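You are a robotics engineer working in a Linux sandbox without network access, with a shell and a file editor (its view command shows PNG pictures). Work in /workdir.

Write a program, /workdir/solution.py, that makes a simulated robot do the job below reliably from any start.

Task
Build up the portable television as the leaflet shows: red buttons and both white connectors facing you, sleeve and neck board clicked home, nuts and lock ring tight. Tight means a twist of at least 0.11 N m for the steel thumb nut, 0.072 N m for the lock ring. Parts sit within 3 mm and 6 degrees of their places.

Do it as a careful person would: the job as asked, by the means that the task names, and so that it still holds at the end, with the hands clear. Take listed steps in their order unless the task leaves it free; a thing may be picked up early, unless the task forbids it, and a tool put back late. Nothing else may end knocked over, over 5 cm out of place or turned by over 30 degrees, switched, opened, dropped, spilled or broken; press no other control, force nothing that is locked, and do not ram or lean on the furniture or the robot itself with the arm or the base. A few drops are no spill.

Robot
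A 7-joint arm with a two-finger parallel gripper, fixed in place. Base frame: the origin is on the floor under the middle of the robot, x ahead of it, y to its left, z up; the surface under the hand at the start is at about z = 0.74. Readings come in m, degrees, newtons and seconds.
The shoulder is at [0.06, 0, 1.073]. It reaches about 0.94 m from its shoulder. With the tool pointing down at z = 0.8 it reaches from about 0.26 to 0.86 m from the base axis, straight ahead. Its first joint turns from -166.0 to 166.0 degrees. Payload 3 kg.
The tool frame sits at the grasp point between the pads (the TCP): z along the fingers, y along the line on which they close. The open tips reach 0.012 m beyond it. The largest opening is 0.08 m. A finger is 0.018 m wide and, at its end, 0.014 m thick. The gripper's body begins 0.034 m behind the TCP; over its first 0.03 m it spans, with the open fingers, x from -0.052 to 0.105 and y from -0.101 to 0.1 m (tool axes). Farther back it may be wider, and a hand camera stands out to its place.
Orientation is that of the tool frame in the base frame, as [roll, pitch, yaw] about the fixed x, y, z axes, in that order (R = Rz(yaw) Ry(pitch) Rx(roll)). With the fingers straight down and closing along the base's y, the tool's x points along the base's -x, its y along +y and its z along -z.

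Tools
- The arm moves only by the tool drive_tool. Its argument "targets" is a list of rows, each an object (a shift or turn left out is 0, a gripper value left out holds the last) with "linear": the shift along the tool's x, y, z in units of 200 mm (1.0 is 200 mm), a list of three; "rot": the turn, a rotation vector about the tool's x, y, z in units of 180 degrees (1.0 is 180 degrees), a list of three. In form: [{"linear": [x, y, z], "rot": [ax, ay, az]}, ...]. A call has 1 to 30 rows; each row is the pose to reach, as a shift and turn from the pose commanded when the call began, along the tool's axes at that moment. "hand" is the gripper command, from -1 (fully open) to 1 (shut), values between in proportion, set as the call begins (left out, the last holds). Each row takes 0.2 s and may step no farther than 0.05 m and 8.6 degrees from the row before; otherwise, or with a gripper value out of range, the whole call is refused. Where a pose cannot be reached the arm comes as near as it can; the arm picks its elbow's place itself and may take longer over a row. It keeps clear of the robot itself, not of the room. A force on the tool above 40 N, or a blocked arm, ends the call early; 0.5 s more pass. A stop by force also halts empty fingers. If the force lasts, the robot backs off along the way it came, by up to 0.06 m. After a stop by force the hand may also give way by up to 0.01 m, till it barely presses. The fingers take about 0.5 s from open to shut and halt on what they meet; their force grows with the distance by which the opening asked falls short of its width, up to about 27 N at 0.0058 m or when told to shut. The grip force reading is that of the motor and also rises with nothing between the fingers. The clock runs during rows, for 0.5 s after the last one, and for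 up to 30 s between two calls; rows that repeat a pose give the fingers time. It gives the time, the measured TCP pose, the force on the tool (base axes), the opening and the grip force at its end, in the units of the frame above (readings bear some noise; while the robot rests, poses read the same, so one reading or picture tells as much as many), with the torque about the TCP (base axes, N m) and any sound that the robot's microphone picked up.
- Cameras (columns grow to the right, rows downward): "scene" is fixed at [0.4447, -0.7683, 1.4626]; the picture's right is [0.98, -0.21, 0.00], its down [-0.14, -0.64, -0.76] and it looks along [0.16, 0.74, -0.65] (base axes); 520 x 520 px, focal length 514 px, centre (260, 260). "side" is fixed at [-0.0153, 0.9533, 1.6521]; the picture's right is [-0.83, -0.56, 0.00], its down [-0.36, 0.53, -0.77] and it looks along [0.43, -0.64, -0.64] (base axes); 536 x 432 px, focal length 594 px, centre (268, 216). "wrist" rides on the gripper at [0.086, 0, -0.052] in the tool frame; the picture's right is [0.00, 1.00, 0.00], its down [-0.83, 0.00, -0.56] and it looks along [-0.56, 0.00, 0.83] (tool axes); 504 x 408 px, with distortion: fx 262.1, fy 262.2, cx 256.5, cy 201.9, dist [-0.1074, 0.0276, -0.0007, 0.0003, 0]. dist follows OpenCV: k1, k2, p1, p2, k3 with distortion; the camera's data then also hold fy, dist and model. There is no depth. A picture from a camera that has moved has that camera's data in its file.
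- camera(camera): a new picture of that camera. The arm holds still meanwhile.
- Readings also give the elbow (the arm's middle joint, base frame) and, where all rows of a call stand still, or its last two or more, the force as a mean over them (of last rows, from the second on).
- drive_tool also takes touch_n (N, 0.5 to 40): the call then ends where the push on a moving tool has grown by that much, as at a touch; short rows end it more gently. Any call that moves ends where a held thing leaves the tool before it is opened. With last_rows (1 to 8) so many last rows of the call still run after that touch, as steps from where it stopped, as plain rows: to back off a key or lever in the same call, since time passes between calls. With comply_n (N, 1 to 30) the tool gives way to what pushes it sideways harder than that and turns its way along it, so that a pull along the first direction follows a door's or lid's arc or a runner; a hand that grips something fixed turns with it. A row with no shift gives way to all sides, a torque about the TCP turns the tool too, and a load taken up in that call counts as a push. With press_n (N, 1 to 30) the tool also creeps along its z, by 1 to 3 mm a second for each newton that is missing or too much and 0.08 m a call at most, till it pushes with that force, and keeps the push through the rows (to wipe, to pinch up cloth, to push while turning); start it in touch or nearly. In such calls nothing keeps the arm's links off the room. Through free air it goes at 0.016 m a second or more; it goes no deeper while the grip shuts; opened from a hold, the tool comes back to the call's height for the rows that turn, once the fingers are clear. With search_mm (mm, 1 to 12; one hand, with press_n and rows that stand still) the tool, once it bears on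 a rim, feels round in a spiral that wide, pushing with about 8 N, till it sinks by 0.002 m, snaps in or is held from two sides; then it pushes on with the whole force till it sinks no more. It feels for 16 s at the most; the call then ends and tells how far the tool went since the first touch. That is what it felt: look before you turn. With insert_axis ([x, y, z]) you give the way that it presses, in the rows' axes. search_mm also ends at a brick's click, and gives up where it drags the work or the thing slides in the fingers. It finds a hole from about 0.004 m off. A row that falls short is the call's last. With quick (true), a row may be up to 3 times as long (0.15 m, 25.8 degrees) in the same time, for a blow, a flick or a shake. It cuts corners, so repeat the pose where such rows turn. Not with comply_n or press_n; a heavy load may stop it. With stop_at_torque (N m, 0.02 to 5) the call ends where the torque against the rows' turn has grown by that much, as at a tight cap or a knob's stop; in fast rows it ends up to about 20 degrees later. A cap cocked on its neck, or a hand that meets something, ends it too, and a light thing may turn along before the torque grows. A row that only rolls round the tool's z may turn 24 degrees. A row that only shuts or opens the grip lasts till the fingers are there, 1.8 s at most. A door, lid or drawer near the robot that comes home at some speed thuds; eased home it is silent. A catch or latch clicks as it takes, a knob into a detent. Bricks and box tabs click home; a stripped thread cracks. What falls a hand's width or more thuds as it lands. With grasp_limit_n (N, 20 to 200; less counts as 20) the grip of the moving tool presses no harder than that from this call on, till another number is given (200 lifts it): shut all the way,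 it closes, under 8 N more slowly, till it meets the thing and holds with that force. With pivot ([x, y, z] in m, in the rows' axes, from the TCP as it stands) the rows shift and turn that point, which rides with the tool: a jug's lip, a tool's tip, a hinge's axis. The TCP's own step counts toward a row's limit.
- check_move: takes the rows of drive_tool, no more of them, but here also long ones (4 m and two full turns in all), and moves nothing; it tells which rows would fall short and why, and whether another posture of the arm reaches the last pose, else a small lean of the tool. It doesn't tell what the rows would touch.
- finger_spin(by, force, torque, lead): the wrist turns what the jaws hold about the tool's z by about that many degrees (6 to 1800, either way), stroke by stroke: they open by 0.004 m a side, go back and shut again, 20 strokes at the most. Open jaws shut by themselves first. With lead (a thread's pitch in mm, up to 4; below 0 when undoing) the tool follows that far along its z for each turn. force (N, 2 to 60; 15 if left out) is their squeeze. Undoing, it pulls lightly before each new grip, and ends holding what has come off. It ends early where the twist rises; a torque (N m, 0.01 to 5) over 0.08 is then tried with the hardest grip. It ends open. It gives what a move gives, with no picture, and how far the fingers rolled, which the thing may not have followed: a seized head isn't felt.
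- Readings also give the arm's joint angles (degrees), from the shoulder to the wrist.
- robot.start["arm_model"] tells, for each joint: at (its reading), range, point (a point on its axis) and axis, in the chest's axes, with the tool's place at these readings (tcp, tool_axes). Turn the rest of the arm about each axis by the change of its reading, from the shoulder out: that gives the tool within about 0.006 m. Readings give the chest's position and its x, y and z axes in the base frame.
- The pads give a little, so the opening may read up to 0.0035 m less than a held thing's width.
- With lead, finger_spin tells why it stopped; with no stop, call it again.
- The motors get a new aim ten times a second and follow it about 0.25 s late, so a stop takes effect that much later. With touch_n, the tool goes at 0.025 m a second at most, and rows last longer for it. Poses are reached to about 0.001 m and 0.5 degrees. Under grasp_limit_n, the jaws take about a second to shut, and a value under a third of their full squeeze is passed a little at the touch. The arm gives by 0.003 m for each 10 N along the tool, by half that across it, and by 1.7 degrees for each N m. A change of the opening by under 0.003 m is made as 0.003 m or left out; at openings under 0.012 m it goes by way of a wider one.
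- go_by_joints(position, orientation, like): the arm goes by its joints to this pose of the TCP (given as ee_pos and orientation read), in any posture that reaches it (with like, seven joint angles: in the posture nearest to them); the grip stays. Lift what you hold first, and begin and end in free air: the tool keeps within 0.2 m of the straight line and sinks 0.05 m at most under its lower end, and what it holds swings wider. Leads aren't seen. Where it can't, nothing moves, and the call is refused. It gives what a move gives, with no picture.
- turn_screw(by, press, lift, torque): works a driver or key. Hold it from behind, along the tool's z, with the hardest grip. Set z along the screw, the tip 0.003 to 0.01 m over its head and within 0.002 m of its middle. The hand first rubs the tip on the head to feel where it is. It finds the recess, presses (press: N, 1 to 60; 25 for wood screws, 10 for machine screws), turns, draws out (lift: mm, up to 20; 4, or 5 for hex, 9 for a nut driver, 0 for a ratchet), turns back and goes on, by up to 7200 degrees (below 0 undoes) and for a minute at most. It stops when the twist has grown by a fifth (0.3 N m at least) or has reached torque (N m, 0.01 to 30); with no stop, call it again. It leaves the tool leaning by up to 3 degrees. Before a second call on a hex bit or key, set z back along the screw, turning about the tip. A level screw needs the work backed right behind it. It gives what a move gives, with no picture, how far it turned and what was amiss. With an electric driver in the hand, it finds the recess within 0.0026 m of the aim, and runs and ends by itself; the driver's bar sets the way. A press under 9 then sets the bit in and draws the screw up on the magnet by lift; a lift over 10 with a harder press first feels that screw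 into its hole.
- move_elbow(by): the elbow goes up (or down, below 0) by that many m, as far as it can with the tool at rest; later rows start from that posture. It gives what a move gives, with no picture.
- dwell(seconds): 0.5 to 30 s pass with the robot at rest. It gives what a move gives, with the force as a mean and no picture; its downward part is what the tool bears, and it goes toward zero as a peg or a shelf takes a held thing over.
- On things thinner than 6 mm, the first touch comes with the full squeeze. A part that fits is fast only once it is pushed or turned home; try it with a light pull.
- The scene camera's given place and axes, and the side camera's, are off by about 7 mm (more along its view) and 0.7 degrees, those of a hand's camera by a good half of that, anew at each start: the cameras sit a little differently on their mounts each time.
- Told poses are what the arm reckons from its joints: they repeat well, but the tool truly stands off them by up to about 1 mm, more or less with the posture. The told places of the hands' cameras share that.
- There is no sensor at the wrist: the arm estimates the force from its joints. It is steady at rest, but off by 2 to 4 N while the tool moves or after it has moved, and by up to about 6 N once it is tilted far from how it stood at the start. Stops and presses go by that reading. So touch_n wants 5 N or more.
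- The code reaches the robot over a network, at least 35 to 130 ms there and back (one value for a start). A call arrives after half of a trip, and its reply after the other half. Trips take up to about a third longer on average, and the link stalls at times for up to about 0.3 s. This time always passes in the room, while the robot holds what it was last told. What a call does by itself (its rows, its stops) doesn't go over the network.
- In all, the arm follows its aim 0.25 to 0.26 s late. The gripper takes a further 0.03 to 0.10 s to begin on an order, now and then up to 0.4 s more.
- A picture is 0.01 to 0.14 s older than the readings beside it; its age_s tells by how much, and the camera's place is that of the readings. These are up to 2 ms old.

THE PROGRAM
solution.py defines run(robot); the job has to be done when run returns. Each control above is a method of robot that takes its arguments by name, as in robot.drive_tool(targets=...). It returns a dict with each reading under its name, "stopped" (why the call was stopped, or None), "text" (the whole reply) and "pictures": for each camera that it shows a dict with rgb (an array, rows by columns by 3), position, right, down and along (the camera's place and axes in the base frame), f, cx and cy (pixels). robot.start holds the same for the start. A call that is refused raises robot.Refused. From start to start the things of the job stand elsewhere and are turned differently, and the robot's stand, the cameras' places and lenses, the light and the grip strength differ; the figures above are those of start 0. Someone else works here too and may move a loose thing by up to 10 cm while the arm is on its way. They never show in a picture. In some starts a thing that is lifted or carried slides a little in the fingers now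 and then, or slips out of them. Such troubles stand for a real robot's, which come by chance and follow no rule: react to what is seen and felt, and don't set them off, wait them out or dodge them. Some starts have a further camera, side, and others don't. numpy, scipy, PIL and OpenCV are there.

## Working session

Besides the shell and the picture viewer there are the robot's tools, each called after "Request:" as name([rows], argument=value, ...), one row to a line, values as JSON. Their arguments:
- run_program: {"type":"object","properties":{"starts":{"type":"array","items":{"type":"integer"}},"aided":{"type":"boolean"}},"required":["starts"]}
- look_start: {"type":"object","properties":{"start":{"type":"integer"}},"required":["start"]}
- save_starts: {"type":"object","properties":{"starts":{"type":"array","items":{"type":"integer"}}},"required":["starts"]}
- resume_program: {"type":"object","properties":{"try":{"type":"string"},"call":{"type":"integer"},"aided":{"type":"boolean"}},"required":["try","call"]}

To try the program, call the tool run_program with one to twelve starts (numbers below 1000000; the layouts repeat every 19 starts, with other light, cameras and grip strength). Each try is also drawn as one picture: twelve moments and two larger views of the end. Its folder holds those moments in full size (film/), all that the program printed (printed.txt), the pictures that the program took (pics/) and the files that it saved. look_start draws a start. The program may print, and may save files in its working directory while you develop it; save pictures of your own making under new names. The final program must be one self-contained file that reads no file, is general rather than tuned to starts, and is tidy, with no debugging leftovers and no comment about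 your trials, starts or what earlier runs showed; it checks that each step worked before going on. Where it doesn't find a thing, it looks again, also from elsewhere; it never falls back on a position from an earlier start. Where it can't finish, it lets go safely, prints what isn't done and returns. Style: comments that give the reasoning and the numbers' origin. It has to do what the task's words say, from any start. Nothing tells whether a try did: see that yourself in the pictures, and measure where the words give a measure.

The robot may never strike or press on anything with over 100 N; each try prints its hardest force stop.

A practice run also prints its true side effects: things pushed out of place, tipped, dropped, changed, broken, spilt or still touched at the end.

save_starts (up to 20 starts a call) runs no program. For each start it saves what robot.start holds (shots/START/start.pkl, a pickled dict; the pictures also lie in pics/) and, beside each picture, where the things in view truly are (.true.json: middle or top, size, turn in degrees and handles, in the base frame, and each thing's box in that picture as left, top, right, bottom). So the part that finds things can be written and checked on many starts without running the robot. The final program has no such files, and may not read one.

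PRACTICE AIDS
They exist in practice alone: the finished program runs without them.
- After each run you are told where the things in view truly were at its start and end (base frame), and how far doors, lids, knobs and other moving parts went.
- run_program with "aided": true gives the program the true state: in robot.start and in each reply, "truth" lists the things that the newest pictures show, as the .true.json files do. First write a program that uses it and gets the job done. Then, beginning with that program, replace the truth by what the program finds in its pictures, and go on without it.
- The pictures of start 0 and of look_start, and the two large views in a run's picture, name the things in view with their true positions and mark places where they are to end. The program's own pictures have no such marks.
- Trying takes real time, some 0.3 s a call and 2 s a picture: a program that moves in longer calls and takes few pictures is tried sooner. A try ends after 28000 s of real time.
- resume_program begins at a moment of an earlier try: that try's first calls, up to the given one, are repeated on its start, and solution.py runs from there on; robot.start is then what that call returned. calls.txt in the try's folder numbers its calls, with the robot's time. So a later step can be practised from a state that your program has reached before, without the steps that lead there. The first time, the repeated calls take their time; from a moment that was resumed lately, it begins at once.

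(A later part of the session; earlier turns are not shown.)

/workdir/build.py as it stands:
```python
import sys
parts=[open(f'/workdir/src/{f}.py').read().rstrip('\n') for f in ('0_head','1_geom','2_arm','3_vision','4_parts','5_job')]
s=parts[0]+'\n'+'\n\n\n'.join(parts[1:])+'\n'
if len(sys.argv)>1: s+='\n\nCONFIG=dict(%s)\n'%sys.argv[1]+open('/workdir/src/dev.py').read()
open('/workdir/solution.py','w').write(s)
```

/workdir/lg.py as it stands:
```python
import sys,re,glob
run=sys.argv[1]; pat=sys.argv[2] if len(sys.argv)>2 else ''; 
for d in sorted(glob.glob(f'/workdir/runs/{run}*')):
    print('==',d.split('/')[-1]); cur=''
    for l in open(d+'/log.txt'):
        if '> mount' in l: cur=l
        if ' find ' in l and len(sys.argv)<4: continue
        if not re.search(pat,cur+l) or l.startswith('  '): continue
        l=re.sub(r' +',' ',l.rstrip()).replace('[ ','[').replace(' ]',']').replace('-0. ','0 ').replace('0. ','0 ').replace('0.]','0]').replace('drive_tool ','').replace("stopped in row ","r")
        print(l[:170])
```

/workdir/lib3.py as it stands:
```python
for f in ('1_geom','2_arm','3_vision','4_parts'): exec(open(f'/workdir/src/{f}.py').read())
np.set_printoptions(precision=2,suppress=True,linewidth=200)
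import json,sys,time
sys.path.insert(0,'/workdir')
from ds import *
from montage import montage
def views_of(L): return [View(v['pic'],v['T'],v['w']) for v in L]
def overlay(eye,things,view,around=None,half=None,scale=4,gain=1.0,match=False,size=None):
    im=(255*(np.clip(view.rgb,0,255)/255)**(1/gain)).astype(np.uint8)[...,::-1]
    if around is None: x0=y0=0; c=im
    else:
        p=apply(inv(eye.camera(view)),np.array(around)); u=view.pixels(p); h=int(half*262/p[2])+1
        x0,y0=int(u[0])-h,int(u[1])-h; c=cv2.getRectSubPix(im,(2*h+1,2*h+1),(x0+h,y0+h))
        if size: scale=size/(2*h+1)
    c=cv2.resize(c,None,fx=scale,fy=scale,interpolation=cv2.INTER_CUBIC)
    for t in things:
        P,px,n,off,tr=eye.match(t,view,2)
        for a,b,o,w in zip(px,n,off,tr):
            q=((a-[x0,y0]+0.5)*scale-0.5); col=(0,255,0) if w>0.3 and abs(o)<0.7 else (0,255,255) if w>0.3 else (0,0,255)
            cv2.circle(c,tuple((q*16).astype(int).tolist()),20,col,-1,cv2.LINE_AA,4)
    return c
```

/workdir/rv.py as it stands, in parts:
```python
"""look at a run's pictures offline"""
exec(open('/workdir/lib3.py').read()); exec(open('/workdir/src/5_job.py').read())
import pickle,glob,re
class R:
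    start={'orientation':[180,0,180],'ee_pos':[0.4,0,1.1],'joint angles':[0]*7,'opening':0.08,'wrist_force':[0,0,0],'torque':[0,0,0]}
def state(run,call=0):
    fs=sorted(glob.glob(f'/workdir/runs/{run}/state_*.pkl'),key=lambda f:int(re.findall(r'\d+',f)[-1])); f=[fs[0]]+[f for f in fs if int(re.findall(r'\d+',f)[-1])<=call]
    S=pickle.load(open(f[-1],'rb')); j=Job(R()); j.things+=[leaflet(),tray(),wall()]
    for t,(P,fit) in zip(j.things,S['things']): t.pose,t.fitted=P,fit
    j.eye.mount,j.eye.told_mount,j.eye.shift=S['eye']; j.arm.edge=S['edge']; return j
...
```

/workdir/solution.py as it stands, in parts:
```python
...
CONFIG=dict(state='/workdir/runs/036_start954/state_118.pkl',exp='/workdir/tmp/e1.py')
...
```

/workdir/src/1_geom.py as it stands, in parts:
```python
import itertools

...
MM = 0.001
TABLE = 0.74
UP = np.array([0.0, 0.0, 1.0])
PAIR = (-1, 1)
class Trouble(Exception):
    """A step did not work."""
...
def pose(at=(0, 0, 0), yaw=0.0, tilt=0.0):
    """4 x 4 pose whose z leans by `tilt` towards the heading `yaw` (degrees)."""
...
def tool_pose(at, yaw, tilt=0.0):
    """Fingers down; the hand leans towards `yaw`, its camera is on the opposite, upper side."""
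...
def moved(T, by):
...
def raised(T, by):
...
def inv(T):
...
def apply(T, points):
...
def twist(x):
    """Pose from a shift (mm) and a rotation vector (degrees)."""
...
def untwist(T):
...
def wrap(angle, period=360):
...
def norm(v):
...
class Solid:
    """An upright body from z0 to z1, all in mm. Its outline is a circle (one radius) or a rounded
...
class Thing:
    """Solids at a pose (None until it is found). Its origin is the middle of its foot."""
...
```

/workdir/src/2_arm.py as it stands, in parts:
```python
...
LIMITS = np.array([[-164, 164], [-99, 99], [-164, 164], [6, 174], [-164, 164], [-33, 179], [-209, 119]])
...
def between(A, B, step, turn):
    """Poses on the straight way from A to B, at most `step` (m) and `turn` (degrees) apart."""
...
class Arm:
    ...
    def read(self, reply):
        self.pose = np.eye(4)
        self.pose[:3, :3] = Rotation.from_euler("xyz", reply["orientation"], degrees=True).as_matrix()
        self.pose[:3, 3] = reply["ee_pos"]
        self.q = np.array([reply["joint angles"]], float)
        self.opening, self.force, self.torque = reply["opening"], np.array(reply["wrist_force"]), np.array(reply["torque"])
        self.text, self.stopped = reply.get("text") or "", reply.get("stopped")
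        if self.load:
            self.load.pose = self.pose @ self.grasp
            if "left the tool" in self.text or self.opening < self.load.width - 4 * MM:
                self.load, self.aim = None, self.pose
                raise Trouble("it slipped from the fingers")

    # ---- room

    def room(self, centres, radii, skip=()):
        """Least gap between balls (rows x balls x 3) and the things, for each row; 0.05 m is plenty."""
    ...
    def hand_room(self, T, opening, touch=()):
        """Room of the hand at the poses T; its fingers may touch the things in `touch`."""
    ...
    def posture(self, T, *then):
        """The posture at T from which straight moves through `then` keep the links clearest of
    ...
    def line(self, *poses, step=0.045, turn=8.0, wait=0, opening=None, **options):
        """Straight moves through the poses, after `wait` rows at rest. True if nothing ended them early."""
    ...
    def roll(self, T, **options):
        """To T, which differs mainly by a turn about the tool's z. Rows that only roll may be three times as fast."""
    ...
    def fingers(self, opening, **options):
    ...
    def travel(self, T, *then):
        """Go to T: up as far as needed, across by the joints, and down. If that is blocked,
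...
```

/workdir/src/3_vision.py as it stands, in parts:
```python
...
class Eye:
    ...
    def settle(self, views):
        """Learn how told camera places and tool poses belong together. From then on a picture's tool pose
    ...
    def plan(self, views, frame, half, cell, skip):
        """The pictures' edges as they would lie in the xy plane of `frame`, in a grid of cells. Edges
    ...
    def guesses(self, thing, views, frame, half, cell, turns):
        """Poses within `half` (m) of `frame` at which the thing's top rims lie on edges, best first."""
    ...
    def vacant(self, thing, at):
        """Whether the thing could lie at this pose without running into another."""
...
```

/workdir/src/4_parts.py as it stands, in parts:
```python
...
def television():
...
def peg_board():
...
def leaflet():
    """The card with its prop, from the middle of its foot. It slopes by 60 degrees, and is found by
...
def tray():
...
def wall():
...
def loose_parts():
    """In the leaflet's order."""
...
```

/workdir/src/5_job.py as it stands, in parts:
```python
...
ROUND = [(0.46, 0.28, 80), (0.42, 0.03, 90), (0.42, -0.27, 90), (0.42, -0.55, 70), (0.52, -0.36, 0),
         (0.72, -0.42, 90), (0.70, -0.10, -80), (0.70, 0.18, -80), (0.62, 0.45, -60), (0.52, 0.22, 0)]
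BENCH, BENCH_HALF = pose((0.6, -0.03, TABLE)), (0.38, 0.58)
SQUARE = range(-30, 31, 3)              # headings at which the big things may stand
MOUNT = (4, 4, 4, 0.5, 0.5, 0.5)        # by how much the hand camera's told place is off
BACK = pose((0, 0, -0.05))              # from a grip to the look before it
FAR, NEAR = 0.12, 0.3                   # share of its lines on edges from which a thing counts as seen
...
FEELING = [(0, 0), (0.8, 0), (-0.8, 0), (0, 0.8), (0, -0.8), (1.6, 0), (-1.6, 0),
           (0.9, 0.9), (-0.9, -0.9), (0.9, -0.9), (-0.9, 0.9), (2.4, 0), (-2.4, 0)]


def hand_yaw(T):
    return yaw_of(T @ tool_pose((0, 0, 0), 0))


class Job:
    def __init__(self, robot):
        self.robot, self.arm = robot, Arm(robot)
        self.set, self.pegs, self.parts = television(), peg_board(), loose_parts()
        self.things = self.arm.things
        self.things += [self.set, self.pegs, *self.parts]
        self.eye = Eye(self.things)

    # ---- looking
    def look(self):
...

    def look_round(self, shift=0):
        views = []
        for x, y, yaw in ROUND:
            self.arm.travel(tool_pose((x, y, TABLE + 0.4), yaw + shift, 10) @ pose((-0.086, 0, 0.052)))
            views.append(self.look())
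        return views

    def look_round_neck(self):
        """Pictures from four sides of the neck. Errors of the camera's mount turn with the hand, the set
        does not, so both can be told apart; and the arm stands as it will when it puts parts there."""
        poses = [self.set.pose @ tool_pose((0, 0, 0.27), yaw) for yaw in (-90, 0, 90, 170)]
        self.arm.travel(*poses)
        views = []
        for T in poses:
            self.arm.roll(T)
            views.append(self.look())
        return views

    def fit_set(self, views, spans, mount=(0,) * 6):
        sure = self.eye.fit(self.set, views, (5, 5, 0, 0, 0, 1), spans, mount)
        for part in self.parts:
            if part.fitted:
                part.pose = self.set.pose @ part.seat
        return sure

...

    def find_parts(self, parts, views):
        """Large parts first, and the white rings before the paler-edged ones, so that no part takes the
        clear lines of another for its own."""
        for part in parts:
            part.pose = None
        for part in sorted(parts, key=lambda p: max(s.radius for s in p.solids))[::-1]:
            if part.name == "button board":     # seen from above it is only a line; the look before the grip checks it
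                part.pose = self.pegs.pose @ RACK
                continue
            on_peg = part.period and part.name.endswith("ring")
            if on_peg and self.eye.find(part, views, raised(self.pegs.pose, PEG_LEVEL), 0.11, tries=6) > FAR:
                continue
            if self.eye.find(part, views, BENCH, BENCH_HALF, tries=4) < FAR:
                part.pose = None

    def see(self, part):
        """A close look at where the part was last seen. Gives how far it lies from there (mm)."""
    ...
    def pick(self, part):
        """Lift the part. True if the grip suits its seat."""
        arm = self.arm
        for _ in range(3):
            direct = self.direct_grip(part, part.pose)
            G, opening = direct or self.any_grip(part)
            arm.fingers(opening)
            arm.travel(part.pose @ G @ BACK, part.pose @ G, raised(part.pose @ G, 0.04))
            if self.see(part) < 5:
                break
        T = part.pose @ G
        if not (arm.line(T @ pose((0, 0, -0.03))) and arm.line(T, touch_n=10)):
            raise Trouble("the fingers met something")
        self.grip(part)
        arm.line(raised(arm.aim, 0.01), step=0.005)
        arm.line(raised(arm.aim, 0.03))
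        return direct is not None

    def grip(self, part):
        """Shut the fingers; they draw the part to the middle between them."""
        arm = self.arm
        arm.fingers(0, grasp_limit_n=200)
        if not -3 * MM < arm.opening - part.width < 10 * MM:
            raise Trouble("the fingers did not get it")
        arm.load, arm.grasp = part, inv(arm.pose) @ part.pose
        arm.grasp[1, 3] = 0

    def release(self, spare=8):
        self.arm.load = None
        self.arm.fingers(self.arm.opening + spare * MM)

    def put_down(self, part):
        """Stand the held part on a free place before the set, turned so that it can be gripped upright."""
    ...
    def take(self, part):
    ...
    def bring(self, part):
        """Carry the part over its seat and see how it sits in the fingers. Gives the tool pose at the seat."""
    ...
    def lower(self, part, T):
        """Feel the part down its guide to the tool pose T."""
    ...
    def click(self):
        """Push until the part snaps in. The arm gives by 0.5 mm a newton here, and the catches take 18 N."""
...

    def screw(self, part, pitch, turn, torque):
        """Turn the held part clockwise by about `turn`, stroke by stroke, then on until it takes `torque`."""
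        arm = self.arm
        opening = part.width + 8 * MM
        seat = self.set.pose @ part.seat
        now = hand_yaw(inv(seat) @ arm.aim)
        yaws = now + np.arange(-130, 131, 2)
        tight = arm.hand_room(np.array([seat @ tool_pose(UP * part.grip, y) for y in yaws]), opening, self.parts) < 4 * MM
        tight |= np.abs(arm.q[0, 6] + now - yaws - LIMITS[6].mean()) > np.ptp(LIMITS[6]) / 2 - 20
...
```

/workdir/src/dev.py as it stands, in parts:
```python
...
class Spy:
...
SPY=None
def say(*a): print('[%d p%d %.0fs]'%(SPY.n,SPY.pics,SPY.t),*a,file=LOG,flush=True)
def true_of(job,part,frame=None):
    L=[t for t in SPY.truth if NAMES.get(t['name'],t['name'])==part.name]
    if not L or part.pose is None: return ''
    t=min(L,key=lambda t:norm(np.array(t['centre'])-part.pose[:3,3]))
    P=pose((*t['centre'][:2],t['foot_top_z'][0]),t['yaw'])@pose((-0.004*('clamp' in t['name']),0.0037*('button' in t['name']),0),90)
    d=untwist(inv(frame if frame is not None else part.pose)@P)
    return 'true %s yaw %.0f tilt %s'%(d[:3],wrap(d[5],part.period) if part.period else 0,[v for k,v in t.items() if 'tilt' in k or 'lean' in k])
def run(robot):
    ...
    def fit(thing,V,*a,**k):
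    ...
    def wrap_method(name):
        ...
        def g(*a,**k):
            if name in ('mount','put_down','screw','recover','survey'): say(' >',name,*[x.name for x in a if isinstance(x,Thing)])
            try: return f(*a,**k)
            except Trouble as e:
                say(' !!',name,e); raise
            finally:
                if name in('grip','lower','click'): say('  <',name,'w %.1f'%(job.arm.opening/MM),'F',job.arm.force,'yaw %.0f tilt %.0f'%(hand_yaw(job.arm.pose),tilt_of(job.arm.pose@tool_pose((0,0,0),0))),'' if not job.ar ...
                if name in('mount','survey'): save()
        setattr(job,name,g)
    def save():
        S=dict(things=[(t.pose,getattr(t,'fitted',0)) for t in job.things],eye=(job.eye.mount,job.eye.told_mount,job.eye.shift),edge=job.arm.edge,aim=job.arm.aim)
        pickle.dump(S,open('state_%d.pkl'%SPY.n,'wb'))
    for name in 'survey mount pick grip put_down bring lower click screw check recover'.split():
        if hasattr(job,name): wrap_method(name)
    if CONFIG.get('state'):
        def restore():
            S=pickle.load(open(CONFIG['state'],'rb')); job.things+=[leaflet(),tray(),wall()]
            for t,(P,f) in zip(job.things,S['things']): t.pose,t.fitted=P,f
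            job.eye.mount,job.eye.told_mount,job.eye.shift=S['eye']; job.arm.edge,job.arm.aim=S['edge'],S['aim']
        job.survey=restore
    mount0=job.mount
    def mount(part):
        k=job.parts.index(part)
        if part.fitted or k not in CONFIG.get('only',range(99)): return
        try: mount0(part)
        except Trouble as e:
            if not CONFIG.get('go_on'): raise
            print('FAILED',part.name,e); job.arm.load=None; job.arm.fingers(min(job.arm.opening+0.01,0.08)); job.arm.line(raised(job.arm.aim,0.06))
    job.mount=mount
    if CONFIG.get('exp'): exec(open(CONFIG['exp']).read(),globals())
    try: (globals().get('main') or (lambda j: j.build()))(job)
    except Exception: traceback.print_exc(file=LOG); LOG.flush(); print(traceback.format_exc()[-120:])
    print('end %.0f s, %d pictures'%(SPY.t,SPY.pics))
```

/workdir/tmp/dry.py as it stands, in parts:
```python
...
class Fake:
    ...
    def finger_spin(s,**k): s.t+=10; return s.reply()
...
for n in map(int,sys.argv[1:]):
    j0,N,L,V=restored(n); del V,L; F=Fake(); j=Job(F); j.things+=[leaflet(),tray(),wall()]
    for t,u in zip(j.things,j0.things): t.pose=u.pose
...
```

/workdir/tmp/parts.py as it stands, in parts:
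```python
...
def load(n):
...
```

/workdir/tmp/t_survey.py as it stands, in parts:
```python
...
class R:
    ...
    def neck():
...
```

View /workdir/tmp/lay.png

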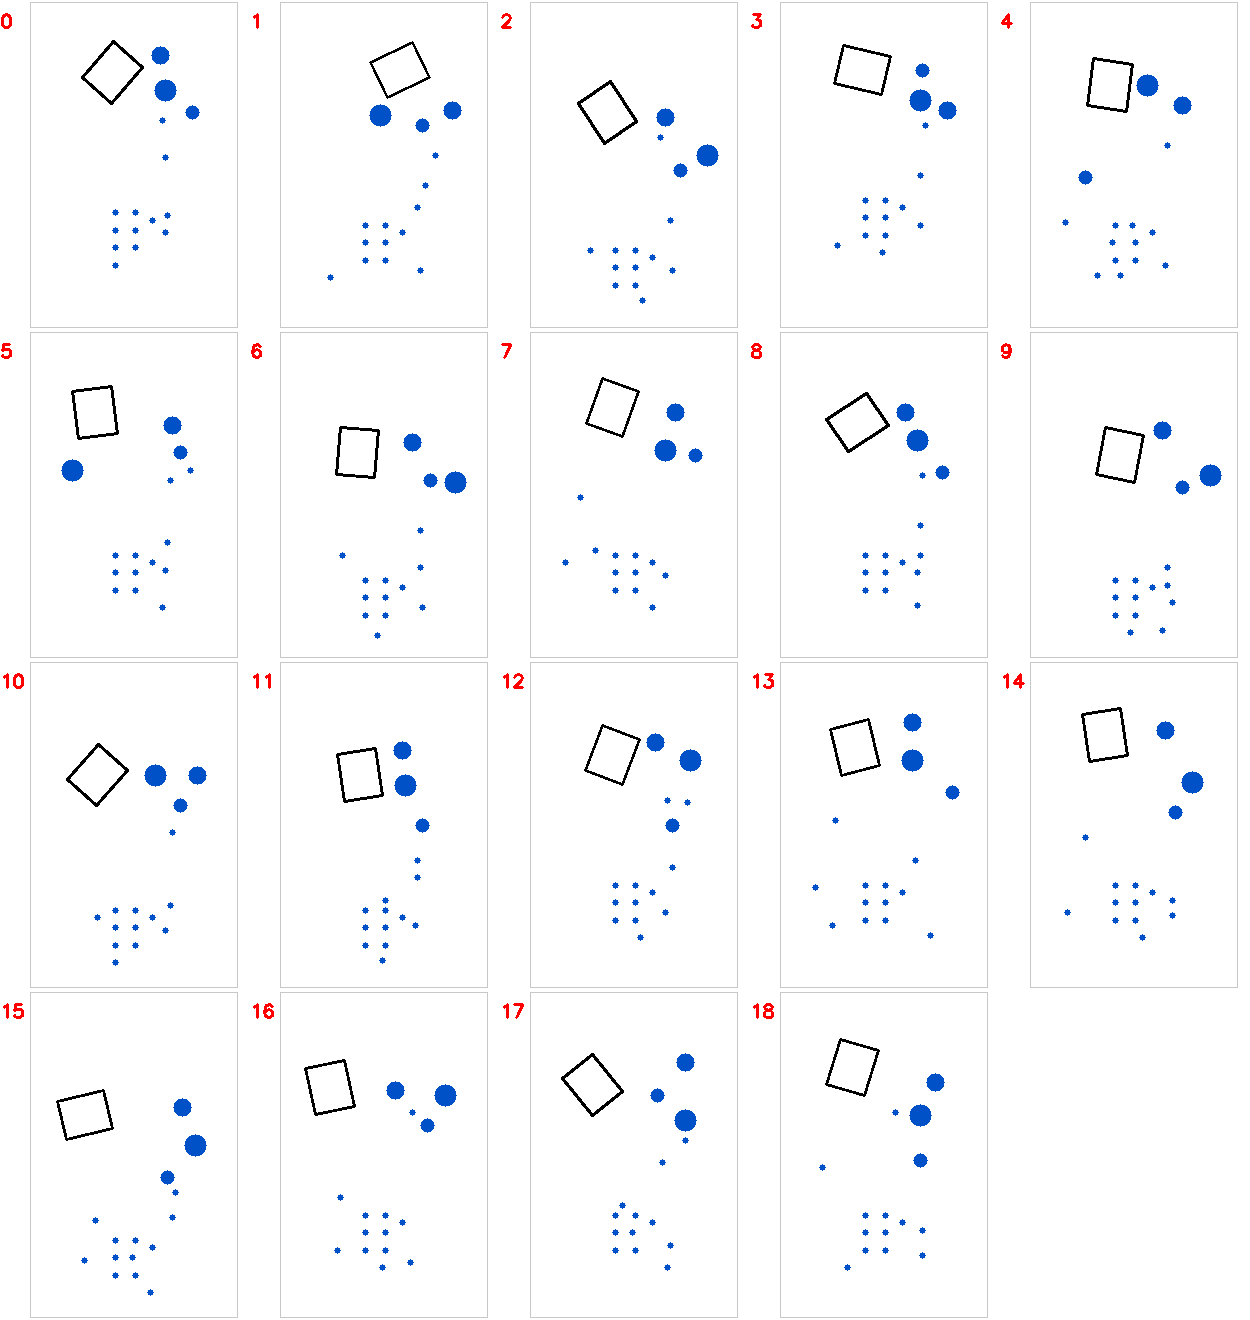

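```bash
cd /workdir && cat > tmp/t3.py <<'E'
exec(open('/workdir/rv.py').read())
j=state('036_start954',300); arm=j.arm
H=lambda y,z,lean: j.set.pose@twist([0,y,z,-lean,0,0])@tool_pose((0,0,0),0)
P=[(-110, 256, 0), (0, 256, 10), (38, 256, 25), (44, 210, 36), (50, 165, 38),(68, 133, 38), (82, 100, 38), (87, 78, 38)]
for a,b in zip(P,P[1:]):
    print(b,np.round(arm.hand_room(np.array(between(H(*a),H(*b),0.008,30)),0.007)/MM).astype(int))
for lean in (38,42,46,50):
    print(lean,[(z,next((y for y in range(20,120) if arm.hand_room(H(y,z,lean)[None],0.007)[0]>6*MM),None)) for z in range(210,60,-15)])
E
python3 tmp/t3.py; ls runs | tr '\n' ' ' | tail -c 700; python3 lg.py 036 'loop|40 N' | cut -c1-140
```

```text
(0, 256, 10) [50 50 50 50 48 41 34 27 20 14 11 10 10 11]
(38, 256, 25) [12 14 16 19 23]
(44, 210, 36) [18 15 14 12 13 14]
(50, 165, 38) [15 16 17 18 14  9]
(68, 133, 38) [7 3 2 3 4]
(82, 100, 38) [ 7 10 12 15 18]
(87, 78, 38) [14 10  6]
38 [(210, 36), (195, 36), (180, 36), (165, 43), (150, 64), (135, 70), (120, 70), (105, 70), (90, 76), (75, 90)]
42 [(210, 36), (195, 36), (180, 36), (165, 37), (150, 55), (135, 63), (120, 64), (105, 64), (90, 75), (75, 89)]
46 [(210, 36), (195, 36), (180, 36), (165, 36), (150, 44), (135, 55), (120, 57), (105, 59), (90, 73), (75, 89)]
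50 [(210, 36), (195, 36), (180, 36), (165, 36), (150, 37), (135, 47), (120, 52), (105, 60), (90, 74), (75, 90)]
7_start11 008_start11 009_start11 010_start11 011_start11 012_start11 013_start11 014_start11 015_start11 016_start11 017_start11 018_start11 019_start11 020_start11 021_start11 022_start11 023_start11 024_start11 025_start11 026_start11 027_start11 028_start11 029_start11 030_start11 031_start20 031_start21 031_start22 031_start24 031_start25 031_start26 031_start27 031_start28 032_start21 032_start28 033_start21 033_start28 034_start21 034_start24 034_start28 035_start190 035_start191 035_start193 035_start195 035_start197 035_start198 035_start201 035_start202 035_start203 035_start205 035_start206 035_start208 036_start952 036_start954 036_start956 036_start959 037_start954 038_start954 == 036_start952
[323 p22 610s] > mount degaussing loop
[331 p23 622s] * ['r1: the force on the tool passed its limit at 40 N (the readings are from after the stop); the commanded pose is now the 
[339 p24 632s] !! mount it is not where it was
== 036_start954
[219 p21 346s] * finger_spin ['stopped: the force on the tool passed its limit at 40 N (the readings are from after the stop); the commanded
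== 036_start956
== 036_start959
```

```bash
cd /workdir && cp -r src src_036 && python3 - <<'E'
s=open('src/5_job.py').read()
def sub(a,b,c=1):
    global s
    assert s.count(a)>=1,a
    s=s.replace(a,b)
def between(a,b,new):
    global s
    i=s.index(a); k=s.index(b,i); s=s[:i]+new+s[k:]
sub('''        self.set, self.pegs, self.parts = television(), peg_board(), loose_parts()
        self.things = self.arm.things
        self.things += [self.set, self.pegs, *self.parts]
''','''        self.set, self.pegs, self.parts = television(), peg_board(), loose_parts()
        self.leaflet, self.tray, self.wall = leaflet(), tray(), wall()
        self.things = self.arm.things
        self.things += [self.set, self.pegs, *self.parts, self.leaflet, self.tray, self.wall]
''')
between('    def look_round(self','    def look_round_neck','''    def look_round(self, turn):
        """Pictures of the whole bench. Until the set is found, anything may stand anywhere, as high as it."""
        unknown = [Thing("unknown", [Solid(0, 245, (400, 800, 0))], BENCH)] * (self.set.pose is None)
        self.things += unknown
        views = []
        try:
            for x, y, yaw in ROUND:
                self.arm.travel(tool_pose((x, y, TABLE + 0.4), yaw + turn, 10) @ pose((-0.086, 0, 0.052)))
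                views.append(self.look())
        finally:
            for thing in unknown:
                self.things.remove(thing)
        return views

''')
between('    def fit_set(self','    def find_parts','''    def put_set(self, at):
        self.set.pose = at
        for part in self.parts:
            if part.fitted:
                part.pose = at @ part.seat

    def fit_set(self, views, spans, mount=(0,) * 6):
        sure = self.eye.fit(self.set, views, (5, 5, 0, 0, 0, 1), spans, mount)
        self.put_set(self.set.pose)
        return sure

    def survey(self, turn=0):
        """Find the set, what stands about it, and the parts that are still loose."""
        eye, last = self.eye, self.set.pose
        views = self.look_round(turn)
        mount = MOUNT if last is None else (0,) * 6
        if last is None:
            eye.settle(views)
        fits = []
        for guess in [next(eye.guesses(self.set, views, BENCH, BENCH_HALF, 0.006, SQUARE))] + [last] * (last is not None):
            self.put_set(guess)
            fits.append((self.fit_set(views, (10, 7, 5, 3, 2), mount), self.set.pose))
        sure, at = max(fits, key=lambda fit: fit[0])
        self.put_set(at if sure > FAR else last)
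        if sure <= FAR:
            raise Trouble("the set is not to be seen")
        if last is None:
            self.find_fixtures(views)
        views += self.look_round_neck()
        self.fit_set(views, (4, 3, 2, 1.5), mount)
        self.find_parts([part for part in self.parts if not part.fitted], views)

    def find_fixtures(self, views):
        """The peg board, and what the arm has to keep off: leaflet, tray, the table's edge and the wall."""
        eye = self.eye
        behind = moved(self.set.pose, (0.26, 0, 0)), (0.14, 0.5)
        for thing, area in ((self.pegs, (BENCH, BENCH_HALF)), (self.leaflet, behind), (self.tray, (BENCH, (0.38, 0.7)))):
            thing.pose = next(g for g in eye.guesses(thing, views, *area, 0.004, SQUARE) if eye.vacant(thing, g))
            eye.fit(thing, views, (5, 5, 0, 0, 0, 2), (5, 3, 2))
        across = eye.plan(views, BENCH, (125, 100), 0.004, None)[..., 0].mean(0)
        x = BENCH[0, 3] + np.arange(-125, 126) * 0.004
        self.arm.edge = x[np.argmax(across * (x < 0.35))]
        self.wall.pose = pose((x[np.argmax(across * (x > 0.97))], 0, TABLE))

''')
sub('''        T = part.pose @ G
        if not (arm.line(T @ pose((0, 0, -0.03))) and arm.line(T, touch_n=10)):
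            raise Trouble("the fingers met something")
        self.grip(part)
''','''        self.grip(part, G)
''')
between('    def grip(self','    def release','''    def grip(self, part, G):
        """Go on to the tool pose G on the part and shut the fingers; they draw it to the middle between them."""
        arm, T = self.arm, part.pose @ G
        arm.line(T @ pose((0, 0, -0.025)))
        if not arm.line(T, touch_n=10):
            raise Trouble("the fingers met something")
        arm.fingers(0, grasp_limit_n=200)
        if not -3 * MM < arm.opening - part.width < 10 * MM:
            raise Trouble("the fingers did not get it")
        arm.load, arm.grasp = part, inv(arm.pose) @ part.pose
        arm.grasp[1, 3] = inv(G)[1, 3]

''')
s=s[:s.index('    def screw(self')]+'''    def screw(self, part, pitch, turn, grip, torque):
        """Turn the held part clockwise by about `turn`, with the TCP `grip` over its foot, then on until it
        takes `torque`. finger_spin's long strokes would swing the hand into the tube, so it only does the last bit."""
        arm = self.arm
        seat = self.set.pose @ part.seat
        now = hand_yaw(inv(seat) @ arm.aim)
        yaws = now + np.arange(-130, 131, 2)
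        hands = np.array([seat @ tool_pose(UP * grip, yaw) for yaw in yaws])
        barred = arm.hand_room(hands, part.width + 8 * MM, self.parts) < 6 * MM
        barred |= np.abs(arm.q[0, 6] + now - yaws - LIMITS[6].mean()) > np.ptp(LIMITS[6]) / 2 - 20
        first = min([now + 110, *yaws[barred & (yaws > now)] - 2])
        last = max([first - 160, *yaws[barred & (yaws < now)] + 2])

        def hand(yaw, left):
            return seat @ tool_pose(UP * (grip + pitch * left / 360), yaw)

        arm.load = None
        arm.roll(raised(arm.aim, -0.5 * MM - pitch * (now - last) / 360) @ pose(yaw=now - last))
        turn -= now - last
        while turn > 10:
            stroke = min(first - last, turn)
            arm.fingers(part.width + 6 * MM)
            arm.roll(hand(last + stroke, turn))
            arm.fingers(0, grasp_limit_n=20)
            if abs(arm.opening - part.width) > 3 * MM:
                raise Trouble("it is not on its thread")
            turn -= stroke
            arm.roll(hand(last, turn))
        arm.fingers(part.width + 6 * MM)
        for _ in range(12):
            arm.roll(hand(first, 0))
            arm.read(self.robot.finger_spin(by=float(min(first - last - 20, 85)), force=10, torque=torque))
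            arm.aim = arm.pose
            if "rose to the torque" in arm.text:
                return
        raise Trouble("it does not get tight")

    def check(self, part):
        """Draw back and see that the part is in its seat, and that the set, which is loose, has stayed."""
        self.arm.line(raised(self.arm.aim, 0.05))
        views, last = [self.look()], self.set.pose
        part.pose = seat = last @ part.seat
        self.fit_set(views, (6, 4, 3, 2))
        shift = norm(apply(self.set.pose, self.set.skin) - apply(last, self.set.skin)).max()
        self.put_set(last)
        if shift > 2.5 * MM:
            self.fit_set(self.look_round_neck(), (10, 7, 5, 3, 2, 1.5))
        sure = self.eye.fit(part, views, (1, 1, 2, 2, 2, 4 * bool(part.period)), (4, 3, 2, 1.5))
        off = untwist(inv(seat) @ part.pose)
        part.pose, part.fitted = self.set.pose @ part.seat, True

    def mount(self, part):
        if part.pose is None:
            raise Trouble("it is not to be seen")
        if part.name == "degaussing loop":
            self.drag(part)
            self.lay(part)
            return self.check_loop(part)
        self.take(part)
        self.lower(part, self.bring(part))
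        if part.name == "thumb nut":
            self.screw(part, 0.8 * MM, 2120, 21.5 * MM, 0.16)
        elif part.name == "lock ring":
            self.screw(part, 1.5 * MM, 960, part.grip, 0.15)
        else:
            if part.name in ("sleeve", "neck board"):
                self.click()
            self.release()
        self.check(part)

    # ---- the loop

    def drag_way(self, loop):
        """The grip on a short side of the loop, and the tool poses by which it is dragged until that
        side stands 0.04 m out over the table's edge: of the ways the arm can go, the clearest and straightest."""
        arm, ways = self.arm, []
        for side, y in itertools.product(PAIR, (0.41, 0.35, 0.47)):
            G = tool_pose((0, side * LOOP_END, loop.grip), 90 * side - 90)
            start = loop.pose @ G
            halfway = moved(start, (arm.edge + 0.16, y - 0.05, TABLE) - loop.pose[:3, 3])
            way = [raised(T, 0.01) for T in (start, halfway, tool_pose((arm.edge - 0.04, y, TABLE + loop.grip), 75))]
            path = np.array([start] + [T for A, B in zip(way, way[1:]) for T in between(A, B, 0.02, 8)])
            rod = apply(raised(np.eye(4), -0.01) @ path @ inv(G), loop.skin)
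            gap = np.minimum(arm.room(rod, np.zeros(len(loop.skin)), [loop]), arm.hand_room(path, 0.025, [loop]))
            turn = abs(wrap(hand_yaw(start) - 75))
            ways.append((turn + 300 * abs(y - 0.41) + 2e4 * np.maximum(0, 0.012 - gap).sum(), G, way))
        for _, G, way in sorted(ways, key=lambda way: way[0]):
            if arm.posture(raised(way[0], 0.08), raised(way[0], -0.01), *way) is not None:
                return G, way
        raise Trouble("the hand cannot get at it")

    def drag(self, loop):
        """Off the bare table the fingertips only just catch the 8 mm rod, and it rolls out of them as the loop
        droops. So drag it until it overhangs the table's edge, where it can be taken deep in the pads' groove."""
        arm = self.arm
        arm.fingers(0.025)
        for _ in range(3):
            G, way = self.drag_way(loop)
            arm.travel(raised(way[0], 0.08), loop.pose @ G, *way)
            if self.see(loop) < 8:
                break
        self.grip(loop, G)
        arm.line(raised(arm.aim, 0.01))
        arm.line(*way[1:], step=0.03)
        arm.line(raised(arm.aim, -0.009))
        self.release(17)
        loop.pose = way[-1] @ inv(raised(G, 0.01))
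        arm.line(raised(arm.aim, 0.09))
        self.see(loop)

    def lay(self, loop):
        """Take the loop by its overhanging side, leaning by 40 degrees as the hand has to beside the neck,
        and lay it over the neck like a lanyard: far side first, the hand close by the neck."""
        arm = self.arm
        side = min(PAIR, key=lambda side: side * loop.pose[0, 1])
        far = pose((0, -side * LOOP_END, 0.004), 90 * side)
        grips = [far @ pose(tilt=-rise) @ pose((2 * LOOP_END, 0, 0), 0, 40) @ tool_pose((0, 0, 0), -90) for rise in (0, 20, 40)]
        arc = [loop.pose @ G for G in grips]
        arm.travel(loop.pose @ tool_pose((0, side * LOOP_END, 0.04), 90 * side - 90), arc[0] @ pose((0, 0, -0.025)), *arc)
        self.grip(loop, grips[0])
        arm.line(*arc[1:], raised(arc[-1], 0.1))
        path = [self.set.pose @ twist([0, y, z, -lean, 0, 0]) @ tool_pose((0, 0, 0), 0) for y, z, lean in LANYARD]
        arm.travel(*path)
        arm.line(*path[1:3], step=0.03)
        arm.load = None     # from here on it is round the neck, and the place to let it go is the set
        arm.line(*path[3:], step=0.03)
        self.release(15)
        arm.line(arm.aim @ BACK)

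    def check_loop(self, loop):
        loop.pose = self.set.pose @ loop.seat
        views = self.look_round_neck()
        self.fit_set(views, (10, 7, 5, 3, 2, 1.5))
        seat = loop.pose = self.set.pose @ loop.seat
        sure = self.eye.fit(loop, views, (2, 2, 4, 3, 3, 3), (6, 4, 3, 2, 1.5))
        loop.pose, loop.fitted = seat, True

    # ---- the whole

    def let_go(self):
        """Empty the hand without dropping anything, and draw it back."""
        arm = self.arm
        if arm.load and arm.load.name != "degaussing loop":
            with contextlib.suppress(Trouble):
                return self.put_down(arm.load)
        with contextlib.suppress(Trouble):
            if arm.load:
                arm.line(raised(arm.aim, TABLE + 0.014 - arm.aim[2, 3]), touch_n=6)
        with contextlib.suppress(Trouble):
            self.release()
            arm.line(arm.aim @ BACK)

    def build(self):
        """Mount the parts in the leaflet's order. After any trouble, empty the hand and look at everything
        anew, from other sides than before. Gives up after a few troubles with the same part."""
        known = False
        for part in self.parts:
            for attempt in range(5):
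                try:
                    if not known:
                        self.survey((0, 25, -25)[attempt % 3])
                        known = True
                    if not part.fitted:
                        self.mount(part)
                    break
                except Trouble as trouble:
                    print(f"{part.name}: {trouble}")
                    self.let_go()
                    known = False
            else:
                return


def run(robot):
    job = Job(robot)
    job.build()
    with contextlib.suppress(Trouble):
        job.arm.line(raised(job.arm.aim, 0.08))
    left = [part.name for part in job.parts if not part.fitted]
    print("Not done: " + ", ".join(left) if left else "The television is built up.")
'''
sub('''def hand_yaw(T):''','''LOOP_END = 0.09                         # from the loop's middle to the rod of a short side
# The TCP's y and z in the set's frame (mm), and the hand's lean, as it lays the loop: 7 mm or more off the neck.
LANYARD = [(-110, 430, 0), (-110, 256, 0), (0, 256, 10), (38, 256, 25), (44, 210, 36), (48, 165, 42),
           (65, 135, 43), (81, 100, 41), (87, 78, 38)]


def hand_yaw(T):''')
s=s.replace('(-2.4, 0)]\n\n\nLOOP_END','(-2.4, 0)]\n\nLOOP_END')
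open('src/5_job.py','w').write(s)

s=open('src/1_geom.py').read(); sub('import itertools','import contextlib\nimport itertools'); open('src/1_geom.py','w').write(s)
s=open('src/2_arm.py').read()
sub('''                self.load, self.aim = None, self.pose
                raise Trouble("it slipped from the fingers")
''','''                self.load, self.aim = None, self.pose
                raise Trouble("it slipped from the fingers")
        if "passed its limit" in self.text or "blocked" in (self.stopped or ""):
            self.aim = self.pose
            raise Trouble("the arm met something")
''')
open('src/2_arm.py','w').write(s)
s=open('src/dev.py').read()
sub("; job.things+=[leaflet(),tray(),wall()]","")
sub("""        def restore():
""","""        survey0=job.survey
        def restore(turn=0):
            job.survey=survey0
""")
between("    mount0=job.mount","    if CONFIG.get('exp')","""    mount0=job.mount
    def mount(part):
        if job.parts.index(part) in CONFIG.get('only',range(99)): mount0(part)
    job.mount=mount
""")
sub("('mount','put_down','screw','recover','survey')","('mount','put_down','let_go','survey')")
sub("'survey mount pick grip put_down bring lower click screw check recover'","'survey mount grip put_down lower click let_go'")
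sub("""    print('end %.0f s, %d pictures'%(SPY.t,SPY.pics))""","""    final(job); print('end %.0f s, %d pictures'%(SPY.t,SPY.pics))
def final(job):
    if not SPY.truth or CONFIG.get('exp'): return
    L={}
    for v in range(2):
        job.arm.travel(job.set.pose@tool_pose((0,-0.04,0.36),(-90,90)[v])); job.look()
        for t in SPY.truth: L[t['name'],tuple(t['centre'])]=t
    SPY.truth=list(L.values())
    for p in job.parts:
        if p.fitted:
            p.pose=job.set.pose@p.seat; say('END',p.name,true_of(job,p))""")
sub("t=min(L,key=lambda t:norm(np.array(t['centre'])-part.pose[:3,3]))","t=min(L,key=lambda t:norm(np.array([*t['centre'][:2],t['foot_top_z'][0]])-part.pose[:3,3]))")
sub("""return 'true %s yaw %.0f tilt %s'%(d[:3],wrap(d[5],part.period) if part.period else 0,[v for k,v in t.items() if 'tilt' in k or 'lean' in k])""","""return 'true %s yaw %.0f tilt %s'%(d[:3],wrap(d[5],part.period) if part.period else 0,[v for k,v in t.items() if 'tilt' in k or 'lean' in k][0])""")
open('src/dev.py','w').write(s)
s=open('rv.py').read(); sub("; j.things+=[leaflet(),tray(),wall()]",""); open('rv.py','w').write(s)
E
cat tmp/dry.py; cat lg.py; cat tmp/ov.py | head -20
```

```text
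exec(open('/workdir/tmp/ov.py').read().split("if __name__=='__main__':\n    ims")[0])
class Fake:
    class Refused(Exception): pass
    def __init__(s):
        s.q=np.array([[22.1, -36.2, 0.4, 148.4, 0.3, 67.8, 22.2]]); s.T=forward(s.q)[0][0]; s.w=0.08; s.t=0; s.start=s.reply(); s.width=0; s.said=0
    def reply(s,x=''): return {'orientation':Rotation.from_matrix(s.T[:3,:3]).as_euler('xyz',degrees=True),'ee_pos':s.T[:3,3].copy(),'joint angles':s.q[0],'opening':s.w,'wrist_force':[0,0,0],'torque':[0,0,0],'text':'snap rose to the torque','time':s.t}
    def drive_tool(s,targets,hand=None,**k):
        T0=s.T
        for r in targets:
            last=s.T; s.T=T0@twist(np.r_[np.array(r['linear'])*200,np.array(r['rot'])*180]); s.q,ok=follow(s.q,s.T); s.t+=max(0.2,norm((s.T-last)[:3,3])/0.025*('touch_n' in k))
            if not ok[0] and s.said!=s.width: s.said=s.width; print('!! not reached',s.width,s.T[:3,3],s.q)
        if hand is not None: s.w=max(s.width,(1-hand)*0.04)
        s.t+=0.6; return s.reply()
    def go_by_joints(s,position,orientation,like):
        s.t+=0.6+np.abs(s.q-like).max()/37; s.q=np.array([like]); s.T=forward(s.q)[0][0]; return s.reply()
    def finger_spin(s,**k): s.t+=10; return s.reply()
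    def dwell(s,seconds): s.t+=seconds; return s.reply()
class V0:
    def __init__(s,T): s.hand=Thing('h',hand_shape(0.01),T)
for n in map(int,sys.argv[1:]):
    j0,N,L,V=restored(n); del V,L; F=Fake(); j=Job(F); j.things+=[leaflet(),tray(),wall()]
    for t,u in zip(j.things,j0.things): t.pose=u.pose
    j.arm.edge=j0.arm.edge; j.look=lambda: (F.dwell(0.7),V0(j.arm.pose))[1]; j.see=lambda p: 0*len([j.look()]); j.eye.fit=j.eye.track=lambda *a,**k: 0.5
    log=[]; pd=j.put_down
    def put_down(p): log.append('%s(t%d y%d r%.0f)'%(p.name[:6],tilt_of(j.arm.aim@tool_pose((0,0,0),0)),hand_yaw(inv(j.arm.grasp))%90,j.arm.hand_room(raised(j.arm.aim,-0.04)[None],p.width+0.008,[p])[0]/MM)); pd(p)
    j.put_down=put_down; t0=time.time()
    for p in j.parts:
        F.width=p.width
        try: j.mount(p)
        except Exception as e:
            log.append('\n   FAIL %s %r at %s\n'%(p.name,e,p.pose[:2,3])); j.arm.load=None; p.pose=j.set.pose@p.seat; p.fitted=True
            if not isinstance(e,Trouble): import traceback; traceback.print_exc()
    print(n,n%19,'sim %.0f cpu %.0f'%(F.t,time.time()-t0),*log)
import sys,re,glob
run=sys.argv[1]; pat=sys.argv[2] if len(sys.argv)>2 else ''; 
for d in sorted(glob.glob(f'/workdir/runs/{run}*')):
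    print('==',d.split('/')[-1]); cur=''
    for l in open(d+'/log.txt'):
        if '> mount' in l: cur=l
        if ' find ' in l and len(sys.argv)<4: continue
        if not re.search(pat,cur+l) or l.startswith('  '): continue
        l=re.sub(r' +',' ',l.rstrip()).replace('[ ','[').replace(' ]',']').replace('-0. ','0 ').replace('0. ','0 ').replace('0.]','0]').replace('drive_tool ','').replace("stopped in row ","r")
        print(l[:170])
exec(open('/workdir/tmp/t_survey.py').read().split("if __name__=='__main__':\n  for n in map(int,sys.argv[1:]):\n    t0")[0])
def restored(n):
    N,L=dataset(n); V=views_of(L); j=Job(R()); S=pickle.load(open(f'/workdir/tmp/surv{n}.pkl','rb')); j.things+=[leaflet(),tray(),wall()]
    for t,(_,P) in zip(j.things,S['poses']): t.pose=P
    j.eye.mount,j.eye.told_mount,j.eye.shift=S['eye']; j.arm.edge=S['edge']; [j.eye.place(v) for v in V]; return j,N,L,V
if __name__=='__main__':
    ims=[]
    for n in (203,206):
        j,N,L,V=restored(n); ims.append(overlay(j.eye,[t for t in j.things[:-1] if t.pose is not None],V[4],scale=1.6))
    cv2.imwrite('tmp/o.png',np.hstack(ims))
```

```bash
cd /workdir && sed -i 's/; j.things+=\[leaflet(),tray(),wall()\]//' tmp/ov.py tmp/dry.py && sed -i 's/j.eye.fit=j.eye.track=lambda \*a,\*\*k: 0.5/j.eye.fit=j.eye.track=lambda *a,**k: 0.5; j.arm.pose=j.arm.aim/' tmp/dry.py && (python3 tmp/dry.py 190 191 193 195 197 198 & python3 tmp/dry.py 201 202 203 205 206 208; wait) 2>&1 | cut -c1-260
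```

```text
190 0 sim 685 cpu 23 thumb (t9 y30 r8) yoke(t10 y45 r50) neck b(t20 y89 r25)
!! not reached 0.0304 [0.91 0.21 0.8 ] [[  14.13   85.92   -0.32   25.67    2.07   43.45 -183.8 ]]
191 1 sim 666 cpu 22 yoke(t25 y45 r50) clamp(t20 y45 r11)
193 3 sim 670 cpu 21 yoke(t20 y44 r8) neck b(t19 y89 r25)
195 5 sim 674 cpu 23 thumb (t9 y60 r19) lock r(t10 y75 r13)
197 7 sim 665 cpu 17 yoke(t10 y0 r50) neck b(t20 y0 r25)
198 8 sim 668 cpu 22 lock r(t20 y14 r15) neck b(t10 y0 r37)
201 11 sim 674 cpu 21 clamp(t10 y45 r16) lock r(t9 y90 r21)
202 12 sim 675 cpu 27 speake(t19 y14 r35) neck b(t10 y90 r8)
203 13 sim 665 cpu 23 sleeve(t29 y74 r21) neck b(t35 y0 r2)
205 15 sim 689 cpu 27 speake(t9 y30 r44) lock r(t19 y14 r22) neck b(t9 y75 r11)
206 16 sim 680 cpu 26 speake(t19 y74 r21) clamp(t10 y45 r12)
208 18 sim 703 cpu 29 yoke(t10 y44 r50) lock r(t10 y75 r25) neck b(t10 y0 r7)
```

```bash
cd /workdir && python3 build.py "x=1"
```

```text
(no output)
```

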